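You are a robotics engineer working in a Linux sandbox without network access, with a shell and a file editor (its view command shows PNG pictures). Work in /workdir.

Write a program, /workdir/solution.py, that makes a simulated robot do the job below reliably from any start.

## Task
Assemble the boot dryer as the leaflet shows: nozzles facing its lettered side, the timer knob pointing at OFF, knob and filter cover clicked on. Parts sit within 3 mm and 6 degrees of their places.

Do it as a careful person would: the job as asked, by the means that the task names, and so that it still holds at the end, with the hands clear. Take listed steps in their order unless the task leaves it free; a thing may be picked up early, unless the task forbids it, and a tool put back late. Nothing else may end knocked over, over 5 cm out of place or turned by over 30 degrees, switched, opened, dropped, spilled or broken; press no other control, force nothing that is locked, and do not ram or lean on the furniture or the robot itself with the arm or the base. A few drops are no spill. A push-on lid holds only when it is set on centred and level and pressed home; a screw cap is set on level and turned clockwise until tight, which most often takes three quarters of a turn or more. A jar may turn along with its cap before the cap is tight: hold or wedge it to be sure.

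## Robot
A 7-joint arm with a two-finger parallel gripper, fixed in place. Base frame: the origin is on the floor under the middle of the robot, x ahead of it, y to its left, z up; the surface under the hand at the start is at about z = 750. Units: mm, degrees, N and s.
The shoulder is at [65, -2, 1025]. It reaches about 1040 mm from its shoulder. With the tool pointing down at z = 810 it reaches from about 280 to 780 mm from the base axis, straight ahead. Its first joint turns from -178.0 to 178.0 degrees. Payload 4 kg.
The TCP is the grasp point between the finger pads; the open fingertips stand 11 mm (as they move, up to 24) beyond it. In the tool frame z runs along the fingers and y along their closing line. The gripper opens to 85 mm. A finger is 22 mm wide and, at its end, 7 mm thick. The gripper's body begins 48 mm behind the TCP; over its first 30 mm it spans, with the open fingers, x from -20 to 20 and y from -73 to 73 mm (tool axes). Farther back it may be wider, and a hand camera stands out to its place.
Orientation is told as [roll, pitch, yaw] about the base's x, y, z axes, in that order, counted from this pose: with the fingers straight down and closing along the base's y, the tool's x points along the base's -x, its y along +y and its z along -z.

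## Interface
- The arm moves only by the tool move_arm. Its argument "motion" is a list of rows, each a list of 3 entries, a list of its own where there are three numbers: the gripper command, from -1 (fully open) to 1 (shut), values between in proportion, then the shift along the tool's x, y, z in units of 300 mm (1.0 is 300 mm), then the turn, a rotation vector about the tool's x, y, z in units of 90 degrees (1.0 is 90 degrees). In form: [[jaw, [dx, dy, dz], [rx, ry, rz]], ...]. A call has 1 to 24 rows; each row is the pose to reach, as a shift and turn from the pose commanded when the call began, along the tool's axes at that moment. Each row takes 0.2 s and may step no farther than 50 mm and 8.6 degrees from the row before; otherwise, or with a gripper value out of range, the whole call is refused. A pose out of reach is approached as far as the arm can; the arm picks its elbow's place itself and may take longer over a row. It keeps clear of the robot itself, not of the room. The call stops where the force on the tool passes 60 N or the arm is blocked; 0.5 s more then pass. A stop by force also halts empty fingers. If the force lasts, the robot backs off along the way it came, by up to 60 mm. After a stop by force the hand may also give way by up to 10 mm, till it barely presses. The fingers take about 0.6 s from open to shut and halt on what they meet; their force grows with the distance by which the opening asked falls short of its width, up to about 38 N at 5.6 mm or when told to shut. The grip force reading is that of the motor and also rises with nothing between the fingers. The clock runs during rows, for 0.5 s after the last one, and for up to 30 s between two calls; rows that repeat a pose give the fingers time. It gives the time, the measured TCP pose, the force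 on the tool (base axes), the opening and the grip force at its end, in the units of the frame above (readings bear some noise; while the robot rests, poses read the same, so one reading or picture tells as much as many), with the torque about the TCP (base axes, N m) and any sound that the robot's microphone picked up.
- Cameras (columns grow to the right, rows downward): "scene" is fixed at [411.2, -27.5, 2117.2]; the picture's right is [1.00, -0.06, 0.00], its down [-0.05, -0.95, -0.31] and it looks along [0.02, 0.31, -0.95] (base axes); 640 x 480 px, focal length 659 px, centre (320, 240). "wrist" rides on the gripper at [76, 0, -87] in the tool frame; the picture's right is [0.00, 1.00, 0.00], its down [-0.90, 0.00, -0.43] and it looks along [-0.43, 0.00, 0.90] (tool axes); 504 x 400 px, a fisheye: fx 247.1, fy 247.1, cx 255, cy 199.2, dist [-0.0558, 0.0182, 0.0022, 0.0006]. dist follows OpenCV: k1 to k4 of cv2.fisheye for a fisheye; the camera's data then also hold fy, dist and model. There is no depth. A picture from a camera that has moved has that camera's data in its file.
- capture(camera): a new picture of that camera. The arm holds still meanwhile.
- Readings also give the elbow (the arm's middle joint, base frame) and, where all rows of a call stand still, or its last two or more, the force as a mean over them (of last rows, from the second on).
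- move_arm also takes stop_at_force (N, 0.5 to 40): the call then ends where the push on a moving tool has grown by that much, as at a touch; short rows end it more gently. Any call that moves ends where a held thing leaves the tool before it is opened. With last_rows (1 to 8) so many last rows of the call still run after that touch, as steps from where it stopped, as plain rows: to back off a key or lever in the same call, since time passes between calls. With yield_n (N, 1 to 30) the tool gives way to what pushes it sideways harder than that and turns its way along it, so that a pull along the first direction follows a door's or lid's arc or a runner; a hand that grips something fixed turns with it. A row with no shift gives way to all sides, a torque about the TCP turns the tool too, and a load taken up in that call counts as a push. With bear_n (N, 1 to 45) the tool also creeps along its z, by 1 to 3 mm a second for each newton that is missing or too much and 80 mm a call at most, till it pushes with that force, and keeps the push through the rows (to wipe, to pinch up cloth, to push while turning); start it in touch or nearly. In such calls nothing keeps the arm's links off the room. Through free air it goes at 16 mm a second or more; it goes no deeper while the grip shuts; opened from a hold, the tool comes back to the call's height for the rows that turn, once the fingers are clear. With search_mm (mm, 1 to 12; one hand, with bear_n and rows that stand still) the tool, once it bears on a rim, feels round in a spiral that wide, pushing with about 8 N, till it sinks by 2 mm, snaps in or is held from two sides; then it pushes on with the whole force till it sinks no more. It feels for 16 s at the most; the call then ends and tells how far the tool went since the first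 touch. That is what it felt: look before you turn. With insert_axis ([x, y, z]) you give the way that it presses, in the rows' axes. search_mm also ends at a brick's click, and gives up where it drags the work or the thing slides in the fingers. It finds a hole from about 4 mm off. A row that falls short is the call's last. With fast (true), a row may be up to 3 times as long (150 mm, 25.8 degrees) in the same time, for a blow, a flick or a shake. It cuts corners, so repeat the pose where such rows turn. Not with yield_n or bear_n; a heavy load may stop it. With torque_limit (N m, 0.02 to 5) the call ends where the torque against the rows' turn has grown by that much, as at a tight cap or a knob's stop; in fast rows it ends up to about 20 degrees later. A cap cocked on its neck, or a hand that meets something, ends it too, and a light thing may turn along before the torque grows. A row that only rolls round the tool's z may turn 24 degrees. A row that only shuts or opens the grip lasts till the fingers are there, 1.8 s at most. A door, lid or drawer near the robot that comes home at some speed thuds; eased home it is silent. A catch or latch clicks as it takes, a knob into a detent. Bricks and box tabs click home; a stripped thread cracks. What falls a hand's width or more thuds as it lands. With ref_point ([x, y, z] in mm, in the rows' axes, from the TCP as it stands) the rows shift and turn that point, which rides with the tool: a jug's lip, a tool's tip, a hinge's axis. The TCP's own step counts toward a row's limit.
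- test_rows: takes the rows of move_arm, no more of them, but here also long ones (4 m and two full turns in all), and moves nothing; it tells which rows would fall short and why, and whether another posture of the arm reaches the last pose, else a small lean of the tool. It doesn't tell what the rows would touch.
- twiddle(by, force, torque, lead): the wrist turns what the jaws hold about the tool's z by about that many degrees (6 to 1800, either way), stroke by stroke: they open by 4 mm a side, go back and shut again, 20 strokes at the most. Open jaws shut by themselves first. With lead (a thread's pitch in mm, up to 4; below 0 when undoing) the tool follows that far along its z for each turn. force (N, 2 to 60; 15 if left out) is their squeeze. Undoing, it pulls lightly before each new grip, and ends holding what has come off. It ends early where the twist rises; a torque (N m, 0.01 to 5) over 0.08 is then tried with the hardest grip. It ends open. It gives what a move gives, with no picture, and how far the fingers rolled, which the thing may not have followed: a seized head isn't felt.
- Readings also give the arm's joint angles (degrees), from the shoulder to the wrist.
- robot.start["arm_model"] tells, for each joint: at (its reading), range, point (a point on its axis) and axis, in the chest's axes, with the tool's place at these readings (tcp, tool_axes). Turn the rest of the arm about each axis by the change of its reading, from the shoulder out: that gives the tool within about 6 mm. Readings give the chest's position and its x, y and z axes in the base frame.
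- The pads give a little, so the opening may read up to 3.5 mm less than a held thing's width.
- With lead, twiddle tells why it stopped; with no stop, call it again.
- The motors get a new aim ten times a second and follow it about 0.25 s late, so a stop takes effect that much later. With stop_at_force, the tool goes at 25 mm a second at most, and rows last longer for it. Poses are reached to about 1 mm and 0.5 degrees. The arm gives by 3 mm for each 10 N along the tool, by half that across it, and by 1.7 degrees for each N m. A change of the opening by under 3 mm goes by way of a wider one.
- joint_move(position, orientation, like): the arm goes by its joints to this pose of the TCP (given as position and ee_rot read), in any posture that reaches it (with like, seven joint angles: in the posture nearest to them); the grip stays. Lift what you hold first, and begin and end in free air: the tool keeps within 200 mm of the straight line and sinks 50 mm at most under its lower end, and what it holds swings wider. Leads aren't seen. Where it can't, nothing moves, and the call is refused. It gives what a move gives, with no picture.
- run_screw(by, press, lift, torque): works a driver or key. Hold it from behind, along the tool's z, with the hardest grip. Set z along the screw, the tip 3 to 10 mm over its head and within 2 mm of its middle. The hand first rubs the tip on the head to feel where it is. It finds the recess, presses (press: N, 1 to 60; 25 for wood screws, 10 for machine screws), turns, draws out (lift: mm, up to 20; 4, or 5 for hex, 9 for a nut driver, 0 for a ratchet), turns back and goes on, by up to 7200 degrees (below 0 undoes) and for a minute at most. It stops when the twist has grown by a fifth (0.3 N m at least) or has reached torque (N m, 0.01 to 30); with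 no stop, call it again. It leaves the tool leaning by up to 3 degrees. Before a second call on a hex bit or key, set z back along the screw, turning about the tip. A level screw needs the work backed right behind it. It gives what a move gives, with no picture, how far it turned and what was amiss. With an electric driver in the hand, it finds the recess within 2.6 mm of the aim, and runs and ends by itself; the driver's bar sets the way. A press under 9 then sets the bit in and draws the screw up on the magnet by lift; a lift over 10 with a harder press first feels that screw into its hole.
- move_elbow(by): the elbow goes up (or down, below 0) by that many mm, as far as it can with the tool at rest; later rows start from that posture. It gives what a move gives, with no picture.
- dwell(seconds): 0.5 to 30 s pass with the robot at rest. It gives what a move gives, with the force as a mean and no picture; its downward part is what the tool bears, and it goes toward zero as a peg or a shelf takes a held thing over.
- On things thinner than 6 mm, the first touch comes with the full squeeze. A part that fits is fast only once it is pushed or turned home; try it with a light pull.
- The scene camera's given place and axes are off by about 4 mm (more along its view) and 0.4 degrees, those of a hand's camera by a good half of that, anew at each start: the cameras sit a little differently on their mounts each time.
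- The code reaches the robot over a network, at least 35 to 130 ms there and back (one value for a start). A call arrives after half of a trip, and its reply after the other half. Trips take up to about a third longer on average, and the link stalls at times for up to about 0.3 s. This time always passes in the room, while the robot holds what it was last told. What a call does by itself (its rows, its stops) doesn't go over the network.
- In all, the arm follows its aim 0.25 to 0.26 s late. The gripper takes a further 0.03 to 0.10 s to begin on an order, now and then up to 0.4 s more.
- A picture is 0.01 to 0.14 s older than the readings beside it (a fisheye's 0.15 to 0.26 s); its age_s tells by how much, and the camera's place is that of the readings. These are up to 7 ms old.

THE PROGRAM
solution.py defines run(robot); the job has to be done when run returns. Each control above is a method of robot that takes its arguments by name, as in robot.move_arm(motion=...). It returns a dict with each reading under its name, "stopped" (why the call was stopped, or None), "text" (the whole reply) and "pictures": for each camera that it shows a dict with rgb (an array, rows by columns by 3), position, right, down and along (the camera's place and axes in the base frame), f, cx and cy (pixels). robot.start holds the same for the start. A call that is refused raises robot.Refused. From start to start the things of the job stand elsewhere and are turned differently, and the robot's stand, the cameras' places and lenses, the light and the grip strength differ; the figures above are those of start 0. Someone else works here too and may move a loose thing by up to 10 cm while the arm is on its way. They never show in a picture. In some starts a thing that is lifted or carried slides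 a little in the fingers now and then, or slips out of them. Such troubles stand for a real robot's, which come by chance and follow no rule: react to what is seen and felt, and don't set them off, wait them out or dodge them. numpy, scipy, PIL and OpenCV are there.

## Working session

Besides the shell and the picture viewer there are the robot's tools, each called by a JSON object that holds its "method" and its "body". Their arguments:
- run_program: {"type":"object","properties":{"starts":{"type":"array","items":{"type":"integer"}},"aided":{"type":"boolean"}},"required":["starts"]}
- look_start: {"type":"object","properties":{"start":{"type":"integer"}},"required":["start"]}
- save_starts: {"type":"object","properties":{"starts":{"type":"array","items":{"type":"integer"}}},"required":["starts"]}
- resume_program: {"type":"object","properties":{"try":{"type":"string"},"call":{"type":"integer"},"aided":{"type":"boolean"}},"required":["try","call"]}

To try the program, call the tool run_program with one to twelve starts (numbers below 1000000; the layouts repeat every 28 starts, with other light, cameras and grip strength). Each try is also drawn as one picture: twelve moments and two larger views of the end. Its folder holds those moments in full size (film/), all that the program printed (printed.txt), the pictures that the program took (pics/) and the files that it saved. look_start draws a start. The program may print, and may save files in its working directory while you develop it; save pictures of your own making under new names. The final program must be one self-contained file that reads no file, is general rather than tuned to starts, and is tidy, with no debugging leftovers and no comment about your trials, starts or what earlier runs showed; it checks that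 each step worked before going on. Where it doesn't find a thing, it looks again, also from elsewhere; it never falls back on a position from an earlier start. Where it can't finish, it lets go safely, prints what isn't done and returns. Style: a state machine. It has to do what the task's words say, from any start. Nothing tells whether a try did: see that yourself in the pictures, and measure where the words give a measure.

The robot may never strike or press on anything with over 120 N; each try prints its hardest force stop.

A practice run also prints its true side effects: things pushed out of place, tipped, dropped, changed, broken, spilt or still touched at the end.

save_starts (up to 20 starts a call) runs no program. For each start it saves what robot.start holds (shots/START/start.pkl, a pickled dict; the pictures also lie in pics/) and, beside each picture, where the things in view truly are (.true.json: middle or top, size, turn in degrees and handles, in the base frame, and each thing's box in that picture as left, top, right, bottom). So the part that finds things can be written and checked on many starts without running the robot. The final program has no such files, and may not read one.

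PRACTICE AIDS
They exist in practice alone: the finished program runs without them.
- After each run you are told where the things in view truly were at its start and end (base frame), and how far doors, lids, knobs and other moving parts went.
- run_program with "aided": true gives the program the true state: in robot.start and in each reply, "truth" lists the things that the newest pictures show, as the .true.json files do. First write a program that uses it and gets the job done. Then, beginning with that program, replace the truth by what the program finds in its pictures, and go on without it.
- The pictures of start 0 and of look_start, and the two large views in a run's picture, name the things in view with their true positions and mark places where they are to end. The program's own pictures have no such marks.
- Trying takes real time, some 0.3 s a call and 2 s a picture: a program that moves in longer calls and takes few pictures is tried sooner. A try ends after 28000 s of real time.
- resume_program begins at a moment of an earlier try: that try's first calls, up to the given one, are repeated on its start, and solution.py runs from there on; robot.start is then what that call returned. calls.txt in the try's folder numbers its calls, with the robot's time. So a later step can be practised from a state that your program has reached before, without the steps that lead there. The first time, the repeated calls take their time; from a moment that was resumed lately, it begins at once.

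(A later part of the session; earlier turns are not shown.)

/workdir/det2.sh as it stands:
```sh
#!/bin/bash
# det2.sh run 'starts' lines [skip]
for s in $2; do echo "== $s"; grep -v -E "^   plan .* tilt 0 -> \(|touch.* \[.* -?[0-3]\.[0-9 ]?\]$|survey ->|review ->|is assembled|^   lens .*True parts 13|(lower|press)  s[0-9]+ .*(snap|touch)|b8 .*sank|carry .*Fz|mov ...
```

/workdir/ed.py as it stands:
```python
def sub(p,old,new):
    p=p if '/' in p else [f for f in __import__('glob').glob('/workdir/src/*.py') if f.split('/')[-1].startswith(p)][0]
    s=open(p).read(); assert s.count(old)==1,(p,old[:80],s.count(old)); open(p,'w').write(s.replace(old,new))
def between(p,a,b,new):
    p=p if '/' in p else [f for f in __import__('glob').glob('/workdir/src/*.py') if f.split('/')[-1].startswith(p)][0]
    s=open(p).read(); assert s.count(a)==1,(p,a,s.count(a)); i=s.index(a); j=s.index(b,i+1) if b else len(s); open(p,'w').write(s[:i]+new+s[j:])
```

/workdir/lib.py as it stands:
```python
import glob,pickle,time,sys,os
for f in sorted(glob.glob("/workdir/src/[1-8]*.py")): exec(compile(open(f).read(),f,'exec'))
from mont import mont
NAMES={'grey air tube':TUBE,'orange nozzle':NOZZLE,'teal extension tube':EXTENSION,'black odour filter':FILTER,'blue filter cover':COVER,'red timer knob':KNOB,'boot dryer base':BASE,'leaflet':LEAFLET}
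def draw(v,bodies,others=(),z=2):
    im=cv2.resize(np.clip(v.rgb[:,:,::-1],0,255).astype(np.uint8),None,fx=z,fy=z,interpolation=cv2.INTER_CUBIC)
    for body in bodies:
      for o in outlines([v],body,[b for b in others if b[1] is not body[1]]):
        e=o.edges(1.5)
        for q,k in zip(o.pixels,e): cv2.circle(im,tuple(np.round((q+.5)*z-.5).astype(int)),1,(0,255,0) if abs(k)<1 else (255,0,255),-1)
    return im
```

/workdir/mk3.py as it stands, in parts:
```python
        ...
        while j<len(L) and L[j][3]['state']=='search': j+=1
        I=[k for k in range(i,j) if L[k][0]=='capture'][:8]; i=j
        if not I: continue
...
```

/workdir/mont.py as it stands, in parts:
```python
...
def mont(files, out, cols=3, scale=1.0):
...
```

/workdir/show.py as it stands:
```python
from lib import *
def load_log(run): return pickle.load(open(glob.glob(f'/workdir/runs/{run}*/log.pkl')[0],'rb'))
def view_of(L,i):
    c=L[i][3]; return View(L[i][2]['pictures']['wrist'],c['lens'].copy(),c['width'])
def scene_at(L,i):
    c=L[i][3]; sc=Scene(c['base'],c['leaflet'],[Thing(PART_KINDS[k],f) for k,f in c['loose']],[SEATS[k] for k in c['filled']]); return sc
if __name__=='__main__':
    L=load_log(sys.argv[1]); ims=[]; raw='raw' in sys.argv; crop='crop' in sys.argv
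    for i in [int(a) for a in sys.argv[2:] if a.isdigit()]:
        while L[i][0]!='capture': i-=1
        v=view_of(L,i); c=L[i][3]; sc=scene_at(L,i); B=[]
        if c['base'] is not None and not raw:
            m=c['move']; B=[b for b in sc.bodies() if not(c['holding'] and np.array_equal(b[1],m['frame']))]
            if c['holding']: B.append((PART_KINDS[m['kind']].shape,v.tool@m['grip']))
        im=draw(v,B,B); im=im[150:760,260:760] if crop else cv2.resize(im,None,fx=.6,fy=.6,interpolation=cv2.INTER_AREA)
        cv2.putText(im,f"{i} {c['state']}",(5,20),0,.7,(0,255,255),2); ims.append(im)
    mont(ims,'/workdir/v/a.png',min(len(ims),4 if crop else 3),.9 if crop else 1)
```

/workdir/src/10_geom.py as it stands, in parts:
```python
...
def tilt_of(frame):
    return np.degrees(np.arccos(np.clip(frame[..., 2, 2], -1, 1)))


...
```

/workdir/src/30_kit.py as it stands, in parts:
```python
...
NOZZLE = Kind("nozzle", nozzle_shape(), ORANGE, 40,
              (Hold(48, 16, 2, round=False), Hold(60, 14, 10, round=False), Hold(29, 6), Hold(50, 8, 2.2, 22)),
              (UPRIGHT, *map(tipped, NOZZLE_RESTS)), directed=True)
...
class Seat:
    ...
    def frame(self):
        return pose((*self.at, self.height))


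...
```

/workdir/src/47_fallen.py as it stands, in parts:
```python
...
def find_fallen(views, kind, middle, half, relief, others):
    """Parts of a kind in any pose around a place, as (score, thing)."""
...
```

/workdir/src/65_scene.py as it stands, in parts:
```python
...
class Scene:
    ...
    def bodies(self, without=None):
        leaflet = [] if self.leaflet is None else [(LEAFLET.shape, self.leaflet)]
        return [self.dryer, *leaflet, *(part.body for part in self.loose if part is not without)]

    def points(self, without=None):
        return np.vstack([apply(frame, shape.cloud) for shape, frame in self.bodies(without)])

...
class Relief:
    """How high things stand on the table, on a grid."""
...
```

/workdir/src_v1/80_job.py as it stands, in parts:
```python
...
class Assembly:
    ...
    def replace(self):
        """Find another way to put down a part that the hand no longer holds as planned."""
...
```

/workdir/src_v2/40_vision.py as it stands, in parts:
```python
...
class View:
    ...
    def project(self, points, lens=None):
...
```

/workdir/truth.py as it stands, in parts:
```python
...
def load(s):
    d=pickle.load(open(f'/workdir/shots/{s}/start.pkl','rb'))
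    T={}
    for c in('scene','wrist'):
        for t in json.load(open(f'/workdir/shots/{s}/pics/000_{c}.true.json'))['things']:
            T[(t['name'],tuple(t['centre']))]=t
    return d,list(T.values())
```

```bash
cd /workdir; ls runs | grep 021; ls -la runs/021_start37 runs/021_start31 | head -40; cat runs/021_start37/printed.txt | tail -5; ./det2.sh 021 '29 36 38' 45
```

```text
021_start28
021_start29
021_start30
021_start31
021_start32
021_start33
021_start34
021_start35
021_start36
021_start37
021_start38
021_start39
runs/021_start31:
total 893776
drwxr-xr-x  4 agent agent      4096 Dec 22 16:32 .
drwxr-xr-x 88 agent agent      4096 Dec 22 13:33 ..
-rw-r--r--  1 agent agent    117858 Jan  1  1970 calls.txt
-rw-r--r--  1 agent agent     31459 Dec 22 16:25 details.txt
drwxr-xr-x  2 agent agent      4096 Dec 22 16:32 film
-rw-r--r--  1 agent agent   1465188 Jan  1  1970 film.png
-rw-r--r--  1 agent agent 913336153 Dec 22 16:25 log.pkl
drwxr-xr-x  2 agent agent    114688 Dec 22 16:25 pics
-rw-r--r--  1 agent agent        33 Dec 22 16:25 printed.txt
-rw-r--r--  1 agent agent    126184 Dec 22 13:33 solution.py

runs/021_start37:
total 1368
drwxr-xr-x  4 agent agent    4096 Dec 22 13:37 .
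drwxr-xr-x 88 agent agent    4096 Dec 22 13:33 ..
-rw-r--r--  1 agent agent     591 Jan  1  1970 calls.txt
-rw-r--r--  1 agent agent       0 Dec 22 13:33 details.txt
drwxr-xr-x  2 agent agent    4096 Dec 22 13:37 film
-rw-r--r--  1 agent agent 1252024 Jan  1  1970 film.png
drwxr-xr-x  2 agent agent    4096 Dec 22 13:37 pics
-rw-r--r--  1 agent agent       0 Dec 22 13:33 printed.txt
-rw-r--r--  1 agent agent  126184 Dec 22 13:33 solution.py
== 29
lens [-1.63  1.85  0.94  0.1   0.01  0.1  -0.14] base [353.8 496.1 749.8] 3.7 leaflet True parts 12 clutter 1647
sight air tube [-291  -98] 4 0.46 err [-0.6 -1.  -0.3] tilt 0.1/0 #48
study air tube [-291  -98] 4 0.45 err [-0.4 -1.2 -0.4] tilt 0.0/0 #61
found air tube [-291  -98   48]  err [-0.4 -1.2 -0.4] tilt 0.0/0
FORCED DROP odour filter over [ -23. -123.   71.] #70
! the odour filter slipped out of the fingers.
found odour filter [ -72 -134   17]  err [-0.6 -0.4 -0.2] tilt 0.0/0
FORCED DROP nozzle over [-22. 151. 152.] #287
! the nozzle slipped out of the fingers.
study nozzle [-59 192] 4 0.57 err [-1.6 -1.2  0.4] yaw -2 tilt 89.3/90 #315
found nozzle [-59 192  22] P err [-1.6 -1.2  0.4] yaw -2 tilt 89.3/90
plan nozzle [-59 192  22] tilt 89 -> [-133  112] t90 cost 24.2 lean 14/6 open 52.0 #315
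#318 grasp  s6 Fz0 stop 12: touch 
! the fingers met something beside the nozzle.
plan nozzle [-60 193  18] tilt 90 -> [-133  112] t90 cost 27.8 lean 12/6 open 52.0 #320
! the nozzle has shifted as the fingers closed.
plan nozzle [-171  129   20] tilt 90 -> [-132  110] t90 cost 19.6 lean 9/9 open 64.0 #335
plan nozzle [-171  131   20] tilt 90 -> [-167  122] t0 cost 13.6 lean 31/60 open 64.0 #351
plan nozzle [270  48  42] tilt 0 -> [227 -53] t0 cost 6.5 lean 20/20 open 64.0 #385
measure [-14.4  -4.5   2.5] [ 6.  -9.  11.8] err [ 0.  -0.4  1.9] yaw 1 tilt 11.0/15 #417
! the nozzle has slid in the fingers.
#426 lower  b8 Fz9 went: [-3.1, 4.7, 0.2] [-2.6  6.5  3.5]
== 36
! the dryer had to be found again.
measure [0. 0. 0.] [0. 0. 0.] err [-0.1  1.5 -0.2] tilt 0.3/0 #58
FORCED DROP timer knob over [-13. -78. 100.] #95
! the timer knob slipped out of the fingers.
found timer knob [ -27 -111    9]  err [ 0.4  1.4 -0. ] yaw 91 tilt 0.0/0
== 38
approach -> GRASP 24s cpu #39
FORCED DROP odour filter over [-96.   7. 112.] #45
! the odour filter slipped out of the fingers.
found odour filter [-151  -72   17]  err [ 1.1  0.9 -0.3] tilt 0.0/0
FORCED DROP air tube over [-87. -63. 140.] #159
! the air tube slipped out of the fingers.
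found air tube [-102 -101   48]  err [ 0.6  0.6 -0.5] tilt 0.0/0
FORCED DROP air tube over [ 80. -42. 139.] #200
! the air tube slipped out of the fingers.
found air tube [ 31 -65 100]  err [ 1.1  0.4 -0.5] tilt 0.0/0
FORCED DROP extension tube over [ -16. -100.  126.] #259
! the extension tube slipped out of the fingers.
study extension tube [  40 -105] 4 0.60 err [ 0.6  0.1 -0.3] tilt 90.0/90 #287
found extension tube [  40 -105   19]  err [ 0.6  0.1 -0.3] tilt 90.0/90
plan SHOVE extension tube [ 86. -63.   0.] cost 5.8 lean 37 #287
choose -> SHOVE 39s cpu #287
! the extension tube lay where it could not be grasped.
#298 search  Fz-1 OOR: row 10 (row 10: joint 7 at its end (1 is at the shoulder) 
#299 search  Fz-1 OOR: row 2 (row 2: joint 7 at its end (1 is at the shoulder) 
#300 search  Fz-0 OOR: row 2 (row 2: joint 7 at its end (1 is at the shoulder) 
#301 search  Fz0 OOR: row 2 (row 2: joint 7 at its end (1 is at the shoulder) 
#302 search  Fz0 OOR: row 2 (row 2: joint 7 at its end (1 is at the shoulder) 
#303 search  Fz1 OOR: row 2 (row 2: joint 7 at its end (1 is at the shoulder) 
#304 search  Fz0 OOR: row 2 (row 2: joint 7 at its end (1 is at the shoulder) 
#305 search  Fz-0 OOR: row 2 (row 2: joint 7 at its end (1 is at the shoulder) 
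#306 search  Fz-0 OOR: row 2 (row 2: joint 7 at its end (1 is at the shoulder) 
#307 search  Fz-0 OOR: row 2 (row 2: joint 7 at its end (1 is at the shoulder) 
#308 search  Fz-1 OOR: row 2 (row 2: joint 7 at its end (1 is at the shoulder) 
#309 search  Fz-1 OOR: row 2 (row 2: joint 7 at its end (1 is at the shoulder) 
#310 search  Fz0 OOR: row 2 (row 2: joint 7 at its end (1 is at the shoulder) 
#311 search  Fz0 OOR: row 2 (row 2: joint 7 at its end (1 is at the shoulder) 
#312 search  Fz-0 OOR: row 2 (row 2: joint 7 at its end (1 is at the shoulder) 
#313 search  Fz0 OOR: row 2 (row 2: joint 7 at its end (1 is at the shoulder) 
#314 search  Fz-0 OOR: row 2 (row 2: joint 7 at its end (1 is at the shoulder) 
#315 search  Fz0 OOR: row 2 (row 2: joint 7 at its end (1 is at the shoulder) 
#316 search  Fz0 OOR: row 2 (row 2: joint 7 at its end (1 is at the shoulder) 
#317 search  Fz0 OOR: row 2 (row 2: joint 7 at its end (1 is at the shoulder) 
#318 search  Fz-0 OOR: row 2 (row 2: joint 7 at its end (1 is at the shoulder) 
#319 search  Fz-1 OOR: row 2 (row 2: joint 7 at its end (1 is at the shoulder) 
#320 search  Fz-0 OOR: row 2 (row 2: joint 7 at its end (1 is at the shoulder) 
#321 search  Fz-1 OOR: row 2 (row 2: joint 7 at its end (1 is at the shoulder) 
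#322 search  Fz-0 OOR: row 2 (row 2: joint 7 at its end (1 is at the shoulder) 
#323 search  Fz0 OOR: row 2 (row 2: joint 7 at its end (1 is at the shoulder) 
#324 search  Fz0 OOR: row 2 (row 2: joint 7 at its end (1 is at the shoulder) 
#325 search  Fz-0 OOR: row 2 (row 2: joint 7 at its end (1 is at the shoulder) 
```

```bash
cd /workdir && ls -la runs/021_start28 runs/021_start30 runs/021_start39; tail -3 runs/021_start37/calls.txt; free -m; nproc; ./det2.sh 021 '38' 200 | grep -v "OOR: row 2" | tail -n +19; grep -c OOR runs/021_start38/details.txt
```

```text
runs/021_start28:
total 140
drwxr-xr-x  4 agent agent   4096 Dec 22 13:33 .
drwxr-xr-x 88 agent agent   4096 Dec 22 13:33 ..
drwxr-xr-x  2 agent agent   4096 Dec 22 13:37 .link
-rw-r--r--  1 agent agent      0 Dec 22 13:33 details.txt
drwxr-xr-x  2 agent agent   4096 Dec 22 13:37 pics
-rw-r--r--  1 agent agent      0 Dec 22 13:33 printed.txt
-rw-r--r--  1 agent agent 126184 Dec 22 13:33 solution.py

runs/021_start30:
total 144
drwxr-xr-x  4 agent agent   4096 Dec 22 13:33 .
drwxr-xr-x 88 agent agent   4096 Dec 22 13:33 ..
drwxr-xr-x  2 agent agent   4096 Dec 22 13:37 .link
-rw-r--r--  1 agent agent    152 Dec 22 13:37 details.txt
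drwxr-xr-x  2 agent agent   4096 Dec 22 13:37 pics
-rw-r--r--  1 agent agent      0 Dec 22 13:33 printed.txt
-rw-r--r--  1 agent agent 126184 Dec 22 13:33 solution.py

runs/021_start39:
total 140
drwxr-xr-x  4 agent agent   4096 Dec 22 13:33 .
drwxr-xr-x 88 agent agent   4096 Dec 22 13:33 ..
drwxr-xr-x  2 agent agent   4096 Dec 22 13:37 .link
-rw-r--r--  1 agent agent      0 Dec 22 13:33 details.txt
drwxr-xr-x  2 agent agent   4096 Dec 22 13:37 pics
-rw-r--r--  1 agent agent      0 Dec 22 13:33 printed.txt
-rw-r--r--  1 agent agent 126184 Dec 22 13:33 solution.py
30 68.8 s move_elbow
31 69.9 s move_arm
32 70.0 s capture
               total        used        free      shared  buff/cache   available
Mem:            3984         292        3780          13          71        3691
Swap:              0           0           0
2
#298 search  Fz-1 OOR: row 10 (row 10: joint 7 at its end (1 is at the shoulder) 
#330 search  Fz-0 OOR: row 12 (row 12: joint 6, 7 at its end (1 is at the shoulder) 
! the extension tube was not found.
search -> SEARCH 3s cpu #354
#390 search  Fz0 OOR: row 3 (row 3: joint 6, 7 at its end (1 is at the shoulder) 
sight extension tube [   0 -420] 4 - #412
sight extension tube [-297 -297] 4 - #425
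study extension tube [ 66 -96] 4 0.66 err [0.8 0.2 0.7] tilt 90.0/90 #451
found extension tube [ 66 -97  19]  err [0.8 0.2 0.7] tilt 90.0/90
plan SHOVE extension tube [ 76. -75.   0.] cost 6.9 lean 27 #451
choose -> SHOVE 39s cpu #451
! the extension tube lay where it could not be grasped.
sight extension tube [173 -85] 4 0.60 err [0.9 0.8 0.7] tilt 90.0/90 #477
study extension tube [130 -94] 4 0.68 err [0.7 0.9 0.7] tilt 90.0/90 #490
found extension tube [129 -94  19]  err [0.7 0.9 0.7] tilt 90.0/90
plan extension tube [129 -94  19] tilt 90 -> [  89 -128] t90 cost 15.6 lean 0/0 open 50.0 #490
plan extension tube [  72 -155   19] tilt 90 -> (80, 43) cost 6.6 lean 40/50 open 62.0 #509
plan nozzle [-380  -23   42] tilt 0 -> [-287 -106] t0 cost 10.0 lean 23/23 open 64.0 #582
0
```

```bash
cd /workdir && ./det2.sh 021 '31' 1000 | grep -v "OOR: row 2" > tmp/31.txt; wc -l tmp/31.txt; head -70 tmp/31.txt; echo ...; grep "^!" tmp/31.txt | sort | uniq -c
```

```text
491 tmp/31.txt
== 31
measure [ 0.5 -0.   0.8] [-0.8 -2.9  0. ] err [ 0.2  0.9 -1.1] yaw -1 tilt 3.0/3 #85
! the timer knob has slid in the fingers.
FORCED DROP extension tube over [-53. 108. 192.] #175
! the extension tube slipped out of the fingers.
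sight extension tube [-53 108] 4 0.58 err [0.3 0.6 0.4] tilt 90.0/90 #190
study extension tube [-124   98] 4 0.58 err [0.  0.7 0.4] tilt 90.0/90 #203
found extension tube [-124   97   19]  err [0.  0.7 0.4] tilt 90.0/90
plan SHOVE extension tube [-42.  21.   0.] cost 4.9 lean 40 #203
choose -> SHOVE 34s cpu #203
! the extension tube lay where it could not be grasped.
study extension tube [-160   89] 4 0.63 err [-0.1  1.3  1.4] tilt 90.0/90 #235
found extension tube [-160   89   19]  err [-0.1  1.3  1.4] tilt 90.0/90
plan extension tube [-160   89   19] tilt 90 -> [124 170] t90 cost 14.3 lean 18/10 open 62.0 #235
plan extension tube [156 165  19] tilt 90 -> (-80, 43) cost 6.8 lean 40/50 open 62.0 #254
FORCED DROP nozzle over [-104.  -91.  218.] #301
! the nozzle slipped out of the fingers.
sight nozzle [-104  -91] 4 0.34 err [-6.2  1.5 -7. ] yaw 27 tilt 66.4/127 #316
study nozzle [-163 -187] 4 0.28 err [ 2.4  2.5 -6.3] yaw -164 tilt 87.4/127 #329
sight nozzle [-225 -122] 4 - #342
sight nozzle [-220    0] 4 - #355
sight nozzle [   0 -220] 4 - #368
sight nozzle [-156  156] 4 0.33 err [1.1 2.3 1. ] yaw -1 tilt 127.1/127 #381
study nozzle [-159 -183] 4 - #394
sight nozzle [ 156 -156] 4 - #409
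#414 search  Fz-1 OOR: row 13 (row 13: the arm would meet the robot's body 
sight nozzle [-297 -297] 3 - #422
sight nozzle [  0 220] 4 - #435
sight nozzle [220   0] 4 - #448
sight nozzle [156 156] 4 - #461
sight nozzle [-297  297] 4 - #474
#479 search  Fz-1 OOR: row 17 (row 17: the arm would meet the robot's body 
sight nozzle [ 297 -297] 3 - #486
sight nozzle [  0 420] 4 - #499
sight nozzle [420   0] 4 - #512
sight nozzle [297 297] 4 - #525
sight nozzle [0 0] 4 - #540
! the nozzle slipped out of the fingers.
study nozzle [146  14] 4 0.75 err [0.9 1.7 0.5] yaw 0 tilt 70.7/71 #595
sight nozzle [220   0] 4 - #610
#615 search  Fz-0 OOR: row 17 (row 17: the arm would meet the robot's body 
sight nozzle [ 297 -297] 3 - #622
sight nozzle [   0 -220] 4 - #636
sight nozzle [420   0] 4 - #649
sight nozzle [156 156] 4 - #662
sight nozzle [-156 -156] 4 - #675
sight nozzle [  0 220] 4 - #688
sight nozzle [297 297] 4 - #701
sight nozzle [-220    0] 4 - #714
sight nozzle [-156  156] 4 0.45 err [18.8 10.6 20.3] yaw -160 tilt 33.7/127 #727
study nozzle [-152 -163] 4 - #740
#745 search  Fz0 OOR: row 14 (row 14: the arm would meet the robot's body 
sight nozzle [-297 -297] 3 - #753
sight nozzle [  0 420] 4 - #766
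sight nozzle [-297  297] 4 - #779
sight nozzle [0 0] 4 - #792
found nozzle [145  14  18]  err [0.9 1.7 0.5] yaw 0 tilt 70.7/71
plan SHOVE nozzle [-36. -56.  -0.] cost 12.8 lean 38 #792
choose -> SHOVE 38s cpu #792
! the nozzle lay where it could not be grasped.
sight nozzle [159 -50] 4 0.36 err [-1.3 -0.1  1.1] yaw -173 tilt 57.2/71 #814
study nozzle [145  13] 4 0.76 err [0.9 1.8 0.5] yaw 0 tilt 70.7/71 #829
sight nozzle [ 156 -156] 4 - #844
sight nozzle [156 156] 4 - #857
sight nozzle [   0 -220] 4 - #871
sight nozzle [420   0] 4 - #884
#889 search  Fz-1 OOR: row 18 (row 18: the arm would meet the robot's body 
sight nozzle [ 297 -297] 3 - #898
sight nozzle [  0 220] 4 - #911
sight nozzle [-156 -156] 4 - #924
...
      1 ! the extension tube lay where it could not be grasped.
      1 ! the extension tube slipped out of the fingers.
     20 ! the nozzle lay where it could not be grasped.
      2 ! the nozzle slipped out of the fingers.
      1 ! the timer knob has slid in the fingers.
```

```bash
cd /workdir; grep -n "shove\|SHOVE" runs/021_start31/details.txt | head -12; cat > t30.py <<'EOF'
# cut the big log down
import pickle
L=pickle.load(open('runs/021_start31/log.pkl','rb')); pickle.dump(L[:840],open('runs/021_start31/log.pkl','wb'))
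import numpy as np
np.set_printoptions(suppress=True,linewidth=200,precision=1)
for i in range(790,803):
    n,kw,r,c=L[i]
    if n!='capture': print(i,c['state'],n,len(kw.get('motion',[])),r['position'],r['ee_rot'],r['wrist_force'],r['width'],r['stopped'])
    else: print(i,c['state'],n,[(t['centre'],t['tilt']) for t in r['truth'] if 'nozzle' in t['name'] and t['tilt']>5])
EOF
python t30.py; rm -rf runs/021_start31/pics; du -sh runs
```

```text
25:   plan SHOVE extension tube [-42.  21.   0.] cost 4.9 lean 40 #203
26:    choose -> SHOVE 34s cpu #203
88:   plan SHOVE nozzle [-36. -56.  -0.] cost 12.8 lean 38 #792
89:    choose -> SHOVE 38s cpu #792
113:   plan SHOVE nozzle [-36. -56.  -0.] cost 12.8 lean 38 #1043
114:    choose -> SHOVE 37s cpu #1043
139:   plan SHOVE nozzle [-36. -56.  -0.] cost 12.9 lean 38 #1293
140:    choose -> SHOVE 36s cpu #1293
166:   plan SHOVE nozzle [-36. -56.  -0.] cost 12.8 lean 38 #1554
167:    choose -> SHOVE 37s cpu #1554
190:   plan SHOVE nozzle [-36. -56.  -0.] cost 12.8 lean 38 #1770
191:    choose -> SHOVE 34s cpu #1770
790 search move_arm 3 [325.4, 456.5, 1048.9] [-7.7, -16.2, 147.1] [-0.2, -0.2, -0.2] 85.2 None
791 search capture [([45.0, 502.0, 777.0], 127), ([398.0, 421.0, 768.0], 71)]
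792 shove move_arm 14 [535.1, 470.3, 912.1] [23.4, -31.5, 95.5] [0.1, 0.1, 0.3] 0.0 None
793 shove move_arm 3 [535.7, 465.8, 882.2] [23.2, -31.0, 95.7] [-0.5, -0.6, -0.1] 0.0 None
794 shove capture [([45.0, 502.0, 777.0], 127), ([398.0, 421.0, 768.0], 71)]
795 shove move_arm 15 [483.8, 521.2, 784.3] [23.0, -31.6, 95.8] [-0.5, -0.2, 0.4] 0.0 None
796 shove move_arm 19 [445.1, 468.0, 784.1] [22.7, -31.2, 95.9] [-0.4, -0.4, -1.1] 0.0 None
797 shove move_arm 3 [447.6, 471.6, 783.7] [22.8, -31.2, 95.9] [0.2, -0.3, -0.6] 0.0 None
798 shove move_arm 6 [474.2, 444.4, 832.3] [22.9, -31.2, 95.4] [0.1, 1.4, -0.4] 0.0 None
799 search move_arm 24 [387.0, 370.1, 1025.6] [-5.8, 5.7, -129.0] [-0.2, 0.4, 0.1] 84.8 None
800 search move_arm 16 [292.1, 372.9, 1032.0] [7.2, -16.5, -30.2] [-0.2, -0.8, 0.4] 84.8 None
801 search joint_move 0 [292.4, 372.9, 1032.2] [7.1, -16.3, -30.1] [-0.4, 0.3, 0.7] 84.8 None
802 search move_arm 3 [290.8, 373.4, 1032.3] [7.6, -16.6, -30.8] [0.3, -0.6, 1.1] 84.8 None
2.1G	runs
```

```bash
cd /workdir && python - <<'EOF'
from ed import *
s=open('mk3.py').read().replace("[:8]; i=j","[:12]; i=j"); open('mk3.py','w').write(s)
EOF
OMP_NUM_THREADS=1 python mk3.py 021_start31; OMP_NUM_THREADS=1 python mk3.py 021_start29; ls ds | grep 021; cat > t31.py <<'EOF'
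from show import *
np.set_printoptions(suppress=True,linewidth=200,precision=1)
L=load_log('021_start31'); ims=[]
for hi in (316,329,381):
    I=[i for i in range(hi) if L[i][0]=='capture'][-4:]; V=[view_of(L,i) for i in I]; sc=scene_at(L,I[0]); sc.loose=[p for p in sc.loose if tilt_of(p.frame)<5]; p=np.array([45,502,777.])
    t0=time.time(); F=sorted(find_fallen(V,NOZZLE,p,60,Relief(sc,sc.points()),sc.bodies()),key=lambda f:-f[0])
    print(hi,[(round(float(s),2),round(tilt_of(q.frame)),q.frame[2,:3].round(2).tolist(),q.propped) for s,q in F[:4]])
    for v in V:
        im=draw(v,[F[0][1].body] if F else [],sc.bodies(),3); u=((v.project(p)+.5)*3).astype(int); h=135
        im=cv2.copyMakeBorder(im,h,h,h,h,0); u=np.clip(u,0,v.size*3); ims.append(im[u[1]:u[1]+2*h,u[0]:u[0]+2*h].copy())
mont(ims,'/workdir/v/a.png',4,1)
EOF
OMP_NUM_THREADS=1 python t31.py
```

```text
021_29_037.pkl
021_29_075.pkl
021_29_292.pkl
021_31_180.pkl
021_31_212.pkl
021_31_306.pkl
021_31_570.pkl
021_31_803.pkl
316 [(0.37, 61, [0.57, 0.67, 0.48], True), (0.34, 67, [0.81, 0.43, 0.39], True), (0.31, 67, [0.84, 0.37, 0.39], True), (0.27, 90, [0.13, -0.99, -0.01], True)]
329 [(0.25, 79, [-0.37, 0.91, 0.2], True), (0.24, 70, [0.9, 0.27, 0.34], True), (0.19, 62, [0.25, 0.85, 0.46], True)]
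381 [(0.47, 127, [-0.39, -0.7, -0.6], True), (0.32, 42, [-0.02, 0.67, 0.74], True), (0.29, 82, [-0.13, 0.98, 0.13], True), (0.28, 105, [-0.07, 0.96, -0.26], True)]
```

View /workdir/v/a.png

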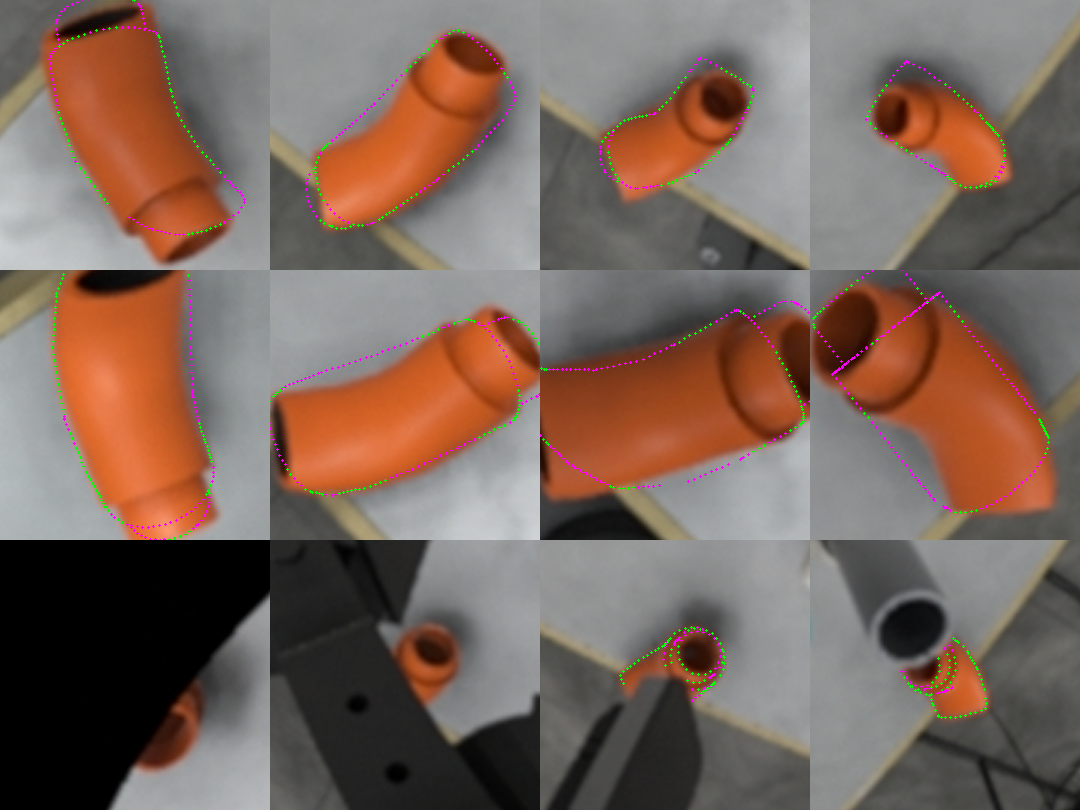

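```bash
cd /workdir && wc -l src/*.py && cat build.sh && cat exp/shim.py && cat exp/drop.py && free -m && ls runs | tail -20
```

```text
    88 src/10_geom.py
   117 src/20_mesh.py
   210 src/30_kit.py
   269 src/40_vision.py
   241 src/45_find.py
   138 src/47_fallen.py
   205 src/60_arm.py
   150 src/65_scene.py
   395 src/70_plan.py
   611 src/80_job.py
  2424 total
#!/bin/bash
cd /workdir; cat src/*.py > solution.py
if [ "$1" = dev ]; then cat exp/shim.py $2 >> solution.py; fi
python -m py_compile solution.py && wc -l solution.py


# ---- development shim ----
import pickle as _pk, time as _time, traceback as _tb
_NAMES={'grey air tube':TUBE,'orange nozzle':NOZZLE,'teal extension tube':EXTENSION,'black odour filter':FILTER,'blue filter cover':COVER,'red timer knob':KNOB}
_SEATS=list(SEATS)
class _Rec:
    def __init__(s,robot):
        s._r=robot; s.start=robot.start; s.Refused=robot.Refused; s.log=[('start',None,robot.start,None)]; s.job=None; s.truth=None; s.state=None
    def __getattr__(s,name):
        def call(**kw):
            r=getattr(s._r,name)(**kw); j=s.job
            ctx=dict(state=s.state)
            if name=='capture':
                s.truth=r.get('truth'); s.tool=j.arm.tool
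                ctx.update(lens=j.arm.lens.copy(),width=j.arm.opening,base=j.scene.base,leaflet=j.scene.leaflet,filled=[_SEATS.index(x) for x in j.scene.filled],loose=[(PART_KINDS.index(p.kind),p.frame) for p in j.scene.loose],holding=j.holding,
                           move=j.move and dict(kind=PART_KINDS.index(j.move.part.kind),frame=j.move.part.frame,grip=j.move.grip,goal=j.move.goal,seat=j.move.seat and _SEATS.index(j.move.seat)))
            else:
                extra=[l for l in r['text'].split('\n') if l.split(':')[0] not in('clock','position','ee_rot','wrist_force','wrist_torque','width','gripper_force','joint angles','elbow','chest position','chest axes','mean force','stops so far') and not l.startswith('joints allow') and l.strip()]
                extra=[l.split(';')[0].replace('the force on the tool changed by as much as was asked','touch').replace('the tool went since the first touch','went').replace('it sank and bears again, or is held from two sides','sank').replace('stopped in row','stop') for l in extra]
                m=j.move; ctx.update(aim=m and m.release,offset=j.arm.offset)
                if extra or r['stopped']:
                    print('      #%d'%len(s.log),s.state,name if name!='move_arm' else '',*[k[0]+'%.0f'%v for k,v in kw.items() if k in('stop_at_force','bear_n')],'Fz%.0f'%r['wrist_force'][2],*extra,
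                          np.round(r['position']+j.arm.offset-m.release[:3,3],1) if m and s.state in('lower','press') else '')
            s.log.append((name,kw,r,ctx)); return r
        return call
def _true_err(rec,kind,frame):
    T=[t for t in rec.truth or [] if _NAMES.get(t['name']) is kind]
    if not T: return ''
    c=apply(frame,(0,-9.5,41.5) if kind is NOZZLE else (0,0,kind.shape.centre[2]))
    t=min(T,key=lambda t:np.linalg.norm(c-t['centre']))
    return 'err %s yaw %s tilt %.1f/%s'%(np.round(c-t['centre'],1),'%.0f'%wrap(heading(frame[:,0])-t['yaw']) if kind.directed else '-',tilt_of(frame),t['tilt'])
def _loc(job,p): return apply(inverse(job.scene.base),np.array(p,float)).round().astype(int)
def run(robot):
    np.set_printoptions(suppress=True,linewidth=200)
    rec=_Rec(robot); job=rec.job=Assembly(rec); G=globals()
    def traced(name):
        f=getattr(job,name)
        def g():
            rec.state=name; known=list(job.scene.loose); t=_time.process_time(); r=f(); dt=_time.process_time()-t; m=job.move
            if name=='survey': print('   lens',job.arm.lens.round(2),'base',job.scene.base[:3,3].round(1),round(heading(job.scene.base[:,0]),1),'leaflet',job.scene.leaflet is not None,'parts',len(job.scene.loose),'clutter',len(job.scene.clutter))
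            if name=='search':
                for p in job.scene.loose:
                    if p not in known: print('      found',p.kind.name,_loc(job,p.centre),'P'*p.propped,_true_err(rec,p.kind,p.frame))
            if name=='choose' and r is State.SHOVE: print('   plan SHOVE',job.push.part.kind.name,job.push.shift.round(),'cost %.1f lean %.0f'%(job.push.cost,180-tilt_of(job.push.start)),'#%d'%len(rec.log))
            if name=='give_up':
                for t in rec.truth or []:
                    if t['name'] in _NAMES and t.get('tilt',0)>4: print('      truly',t['name'],_loc(job,t['centre']),t['tilt'])
            if name=='choose' and r is State.APPROACH: print('   plan',m.part.kind.name,_loc(job,m.part.centre),'tilt %.0f'%tilt_of(m.part.frame),'->',m.seat.at if m.seat else '%s t%.0f'%(_loc(job,m.goal[:3,3])[:2],tilt_of(m.goal)),'cost %.1f lean %.0f/%.0f'%(m.cost,180-tilt_of(m.pick),180-tilt_of(m.release)),'open',m.opening,'#%d'%len(rec.log))
            if name=='align' and r is State.LOWER and rec.truth and job.holding:
                c=apply(rec.tool@m.grip,(0,-9.5,41.5) if m.part.kind is NOZZLE else (0,0,m.part.kind.shape.centre[2])); T=[t for t in rec.truth if _NAMES.get(t['name']) is m.part.kind]
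                if T and min(np.linalg.norm(c-t['centre']) for t in T)>4.5: print('      UNSEEN SLIDE',_true_err(rec,m.part.kind,rec.tool@m.grip),'#%d'%len(rec.log))
            if dt>15 or name in('search','find_dryer','give_up','turn','review'): print('   ',name,'->',r.name,'%.0fs cpu'%dt,'#%d'%len(rec.log))
            return r
        setattr(job,name,g)
    for st in State:
        if st is not State.DONE: traced(st.name.lower())
    _sight=job.sightings
    def _sg(views,kind,middle,half):
        r=_sight(views,kind,middle,half)
        if half<100 or not r or r[0][0]<.6: print('      study' if half<100 else '      sight',kind.name,_loc(job,middle)[:2],len(views),'%.2f %s'%(r[0][0],_true_err(rec,kind,r[0][1].frame)) if r else '-','#%d'%len(rec.log))
        return r
    job.sightings=_sg
    _measure=GripGauge.measure
    def _mg(self,view,grip):
        r=_measure(self,view,grip); g=grip if r is None else r; ch=g@inverse(grip); kind=self.kind
        print('      measure',(g[:3,3]-grip[:3,3]).round(1),turn_vector(ch).round(1),_true_err(rec,kind,view.tool@g),'#%d'%(len(rec.log)-1)); return r
    GripGauge.measure=_mg
    if 'hook' in G: hook(rec,job)
    import builtins; out=open('details.txt','w'); G['print']=lambda *a: None if str(a[0]).startswith('Fitted') else builtins.print(*a,file=out,flush=True)
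    try: job.run()
    except Exception: builtins.print(_tb.format_exc()[-400:]); print(_tb.format_exc())
    finally:
        GripGauge.measure=_measure
        _pk.dump(rec.log,open('log.pkl','wb'))
    G['print']=builtins.print
    print('filled',len(job.scene.filled),'clock',job.arm.reading['clock'],'cpu %.0f'%_time.process_time())


# ---- practice: let go of a carried part now and then ----
P_DROP=0.25; LATE=0.25
def hook(rec,job):
    rng=np.random.default_rng(int(abs(rec.start['position'][0]*1000+rec.start['wrist_force'][0]*10)))
    travel=job.travel; holding=job.still_holding; gone=[False]
    def still():
        g=gone[0]; gone[0]=False
        return holding() and not g
    def maybe(goal):
        arm=job.arm
        if rec.state!='carry' or not job.move.seat or job.setbacks>0 or rng.random()>P_DROP: return travel(goal)
        w=job.move.part.kind.width
        path=job.planner().route(arm.tool,goal,w,LOADED_STEP,job.move.grip)+[goal]; rows=[]
        for p in path: rows+=straight(rows[-1] if rows else arm.tool,p,LOADED_STEP+5)
        k=int(rng.integers(max(2,int(LATE*len(rows))),max(len(rows)-2,int(LATE*len(rows))+3))); rows=(rows+rows[-1:]*3)[:k+3]
        if len(rows)>20: arm.follow(rows[:-12],LOADED_STEP+6); rows=rows[-12:]
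        back=inverse(arm.tool); jaws=[arm.jaw]*(len(rows)-3)+[1-2*(w+5)/85]*3
        arm.reading=rec.move_arm(motion=[[float(j),((back@p)[:3,3]/300).tolist(),(turn_vector(back@p)/90).tolist()] for j,p in zip(jaws,rows)])
        c=apply(arm.tool@job.move.grip,job.move.part.kind.shape.centre)
        print('   FORCED DROP',job.move.part.kind.name,'over',apply(inverse(job.scene.base),c).round(),'#%d'%len(rec.log))
        arm.grip(w+8); gone[0]=True
        return False
    job.travel=maybe; job.still_holding=still
               total        used        free      shared  buff/cache   available
Mem:            3984         366        3273          13         573        3618
Swap:              0           0           0
020_start14
020_start17
020_start21
020_start3
020_start4
020_start6
020_start7
020_start9
021_start28
021_start29
021_start30
021_start31
021_start32
021_start33
021_start34
021_start35
021_start36
021_start37
021_start38
021_start39
```

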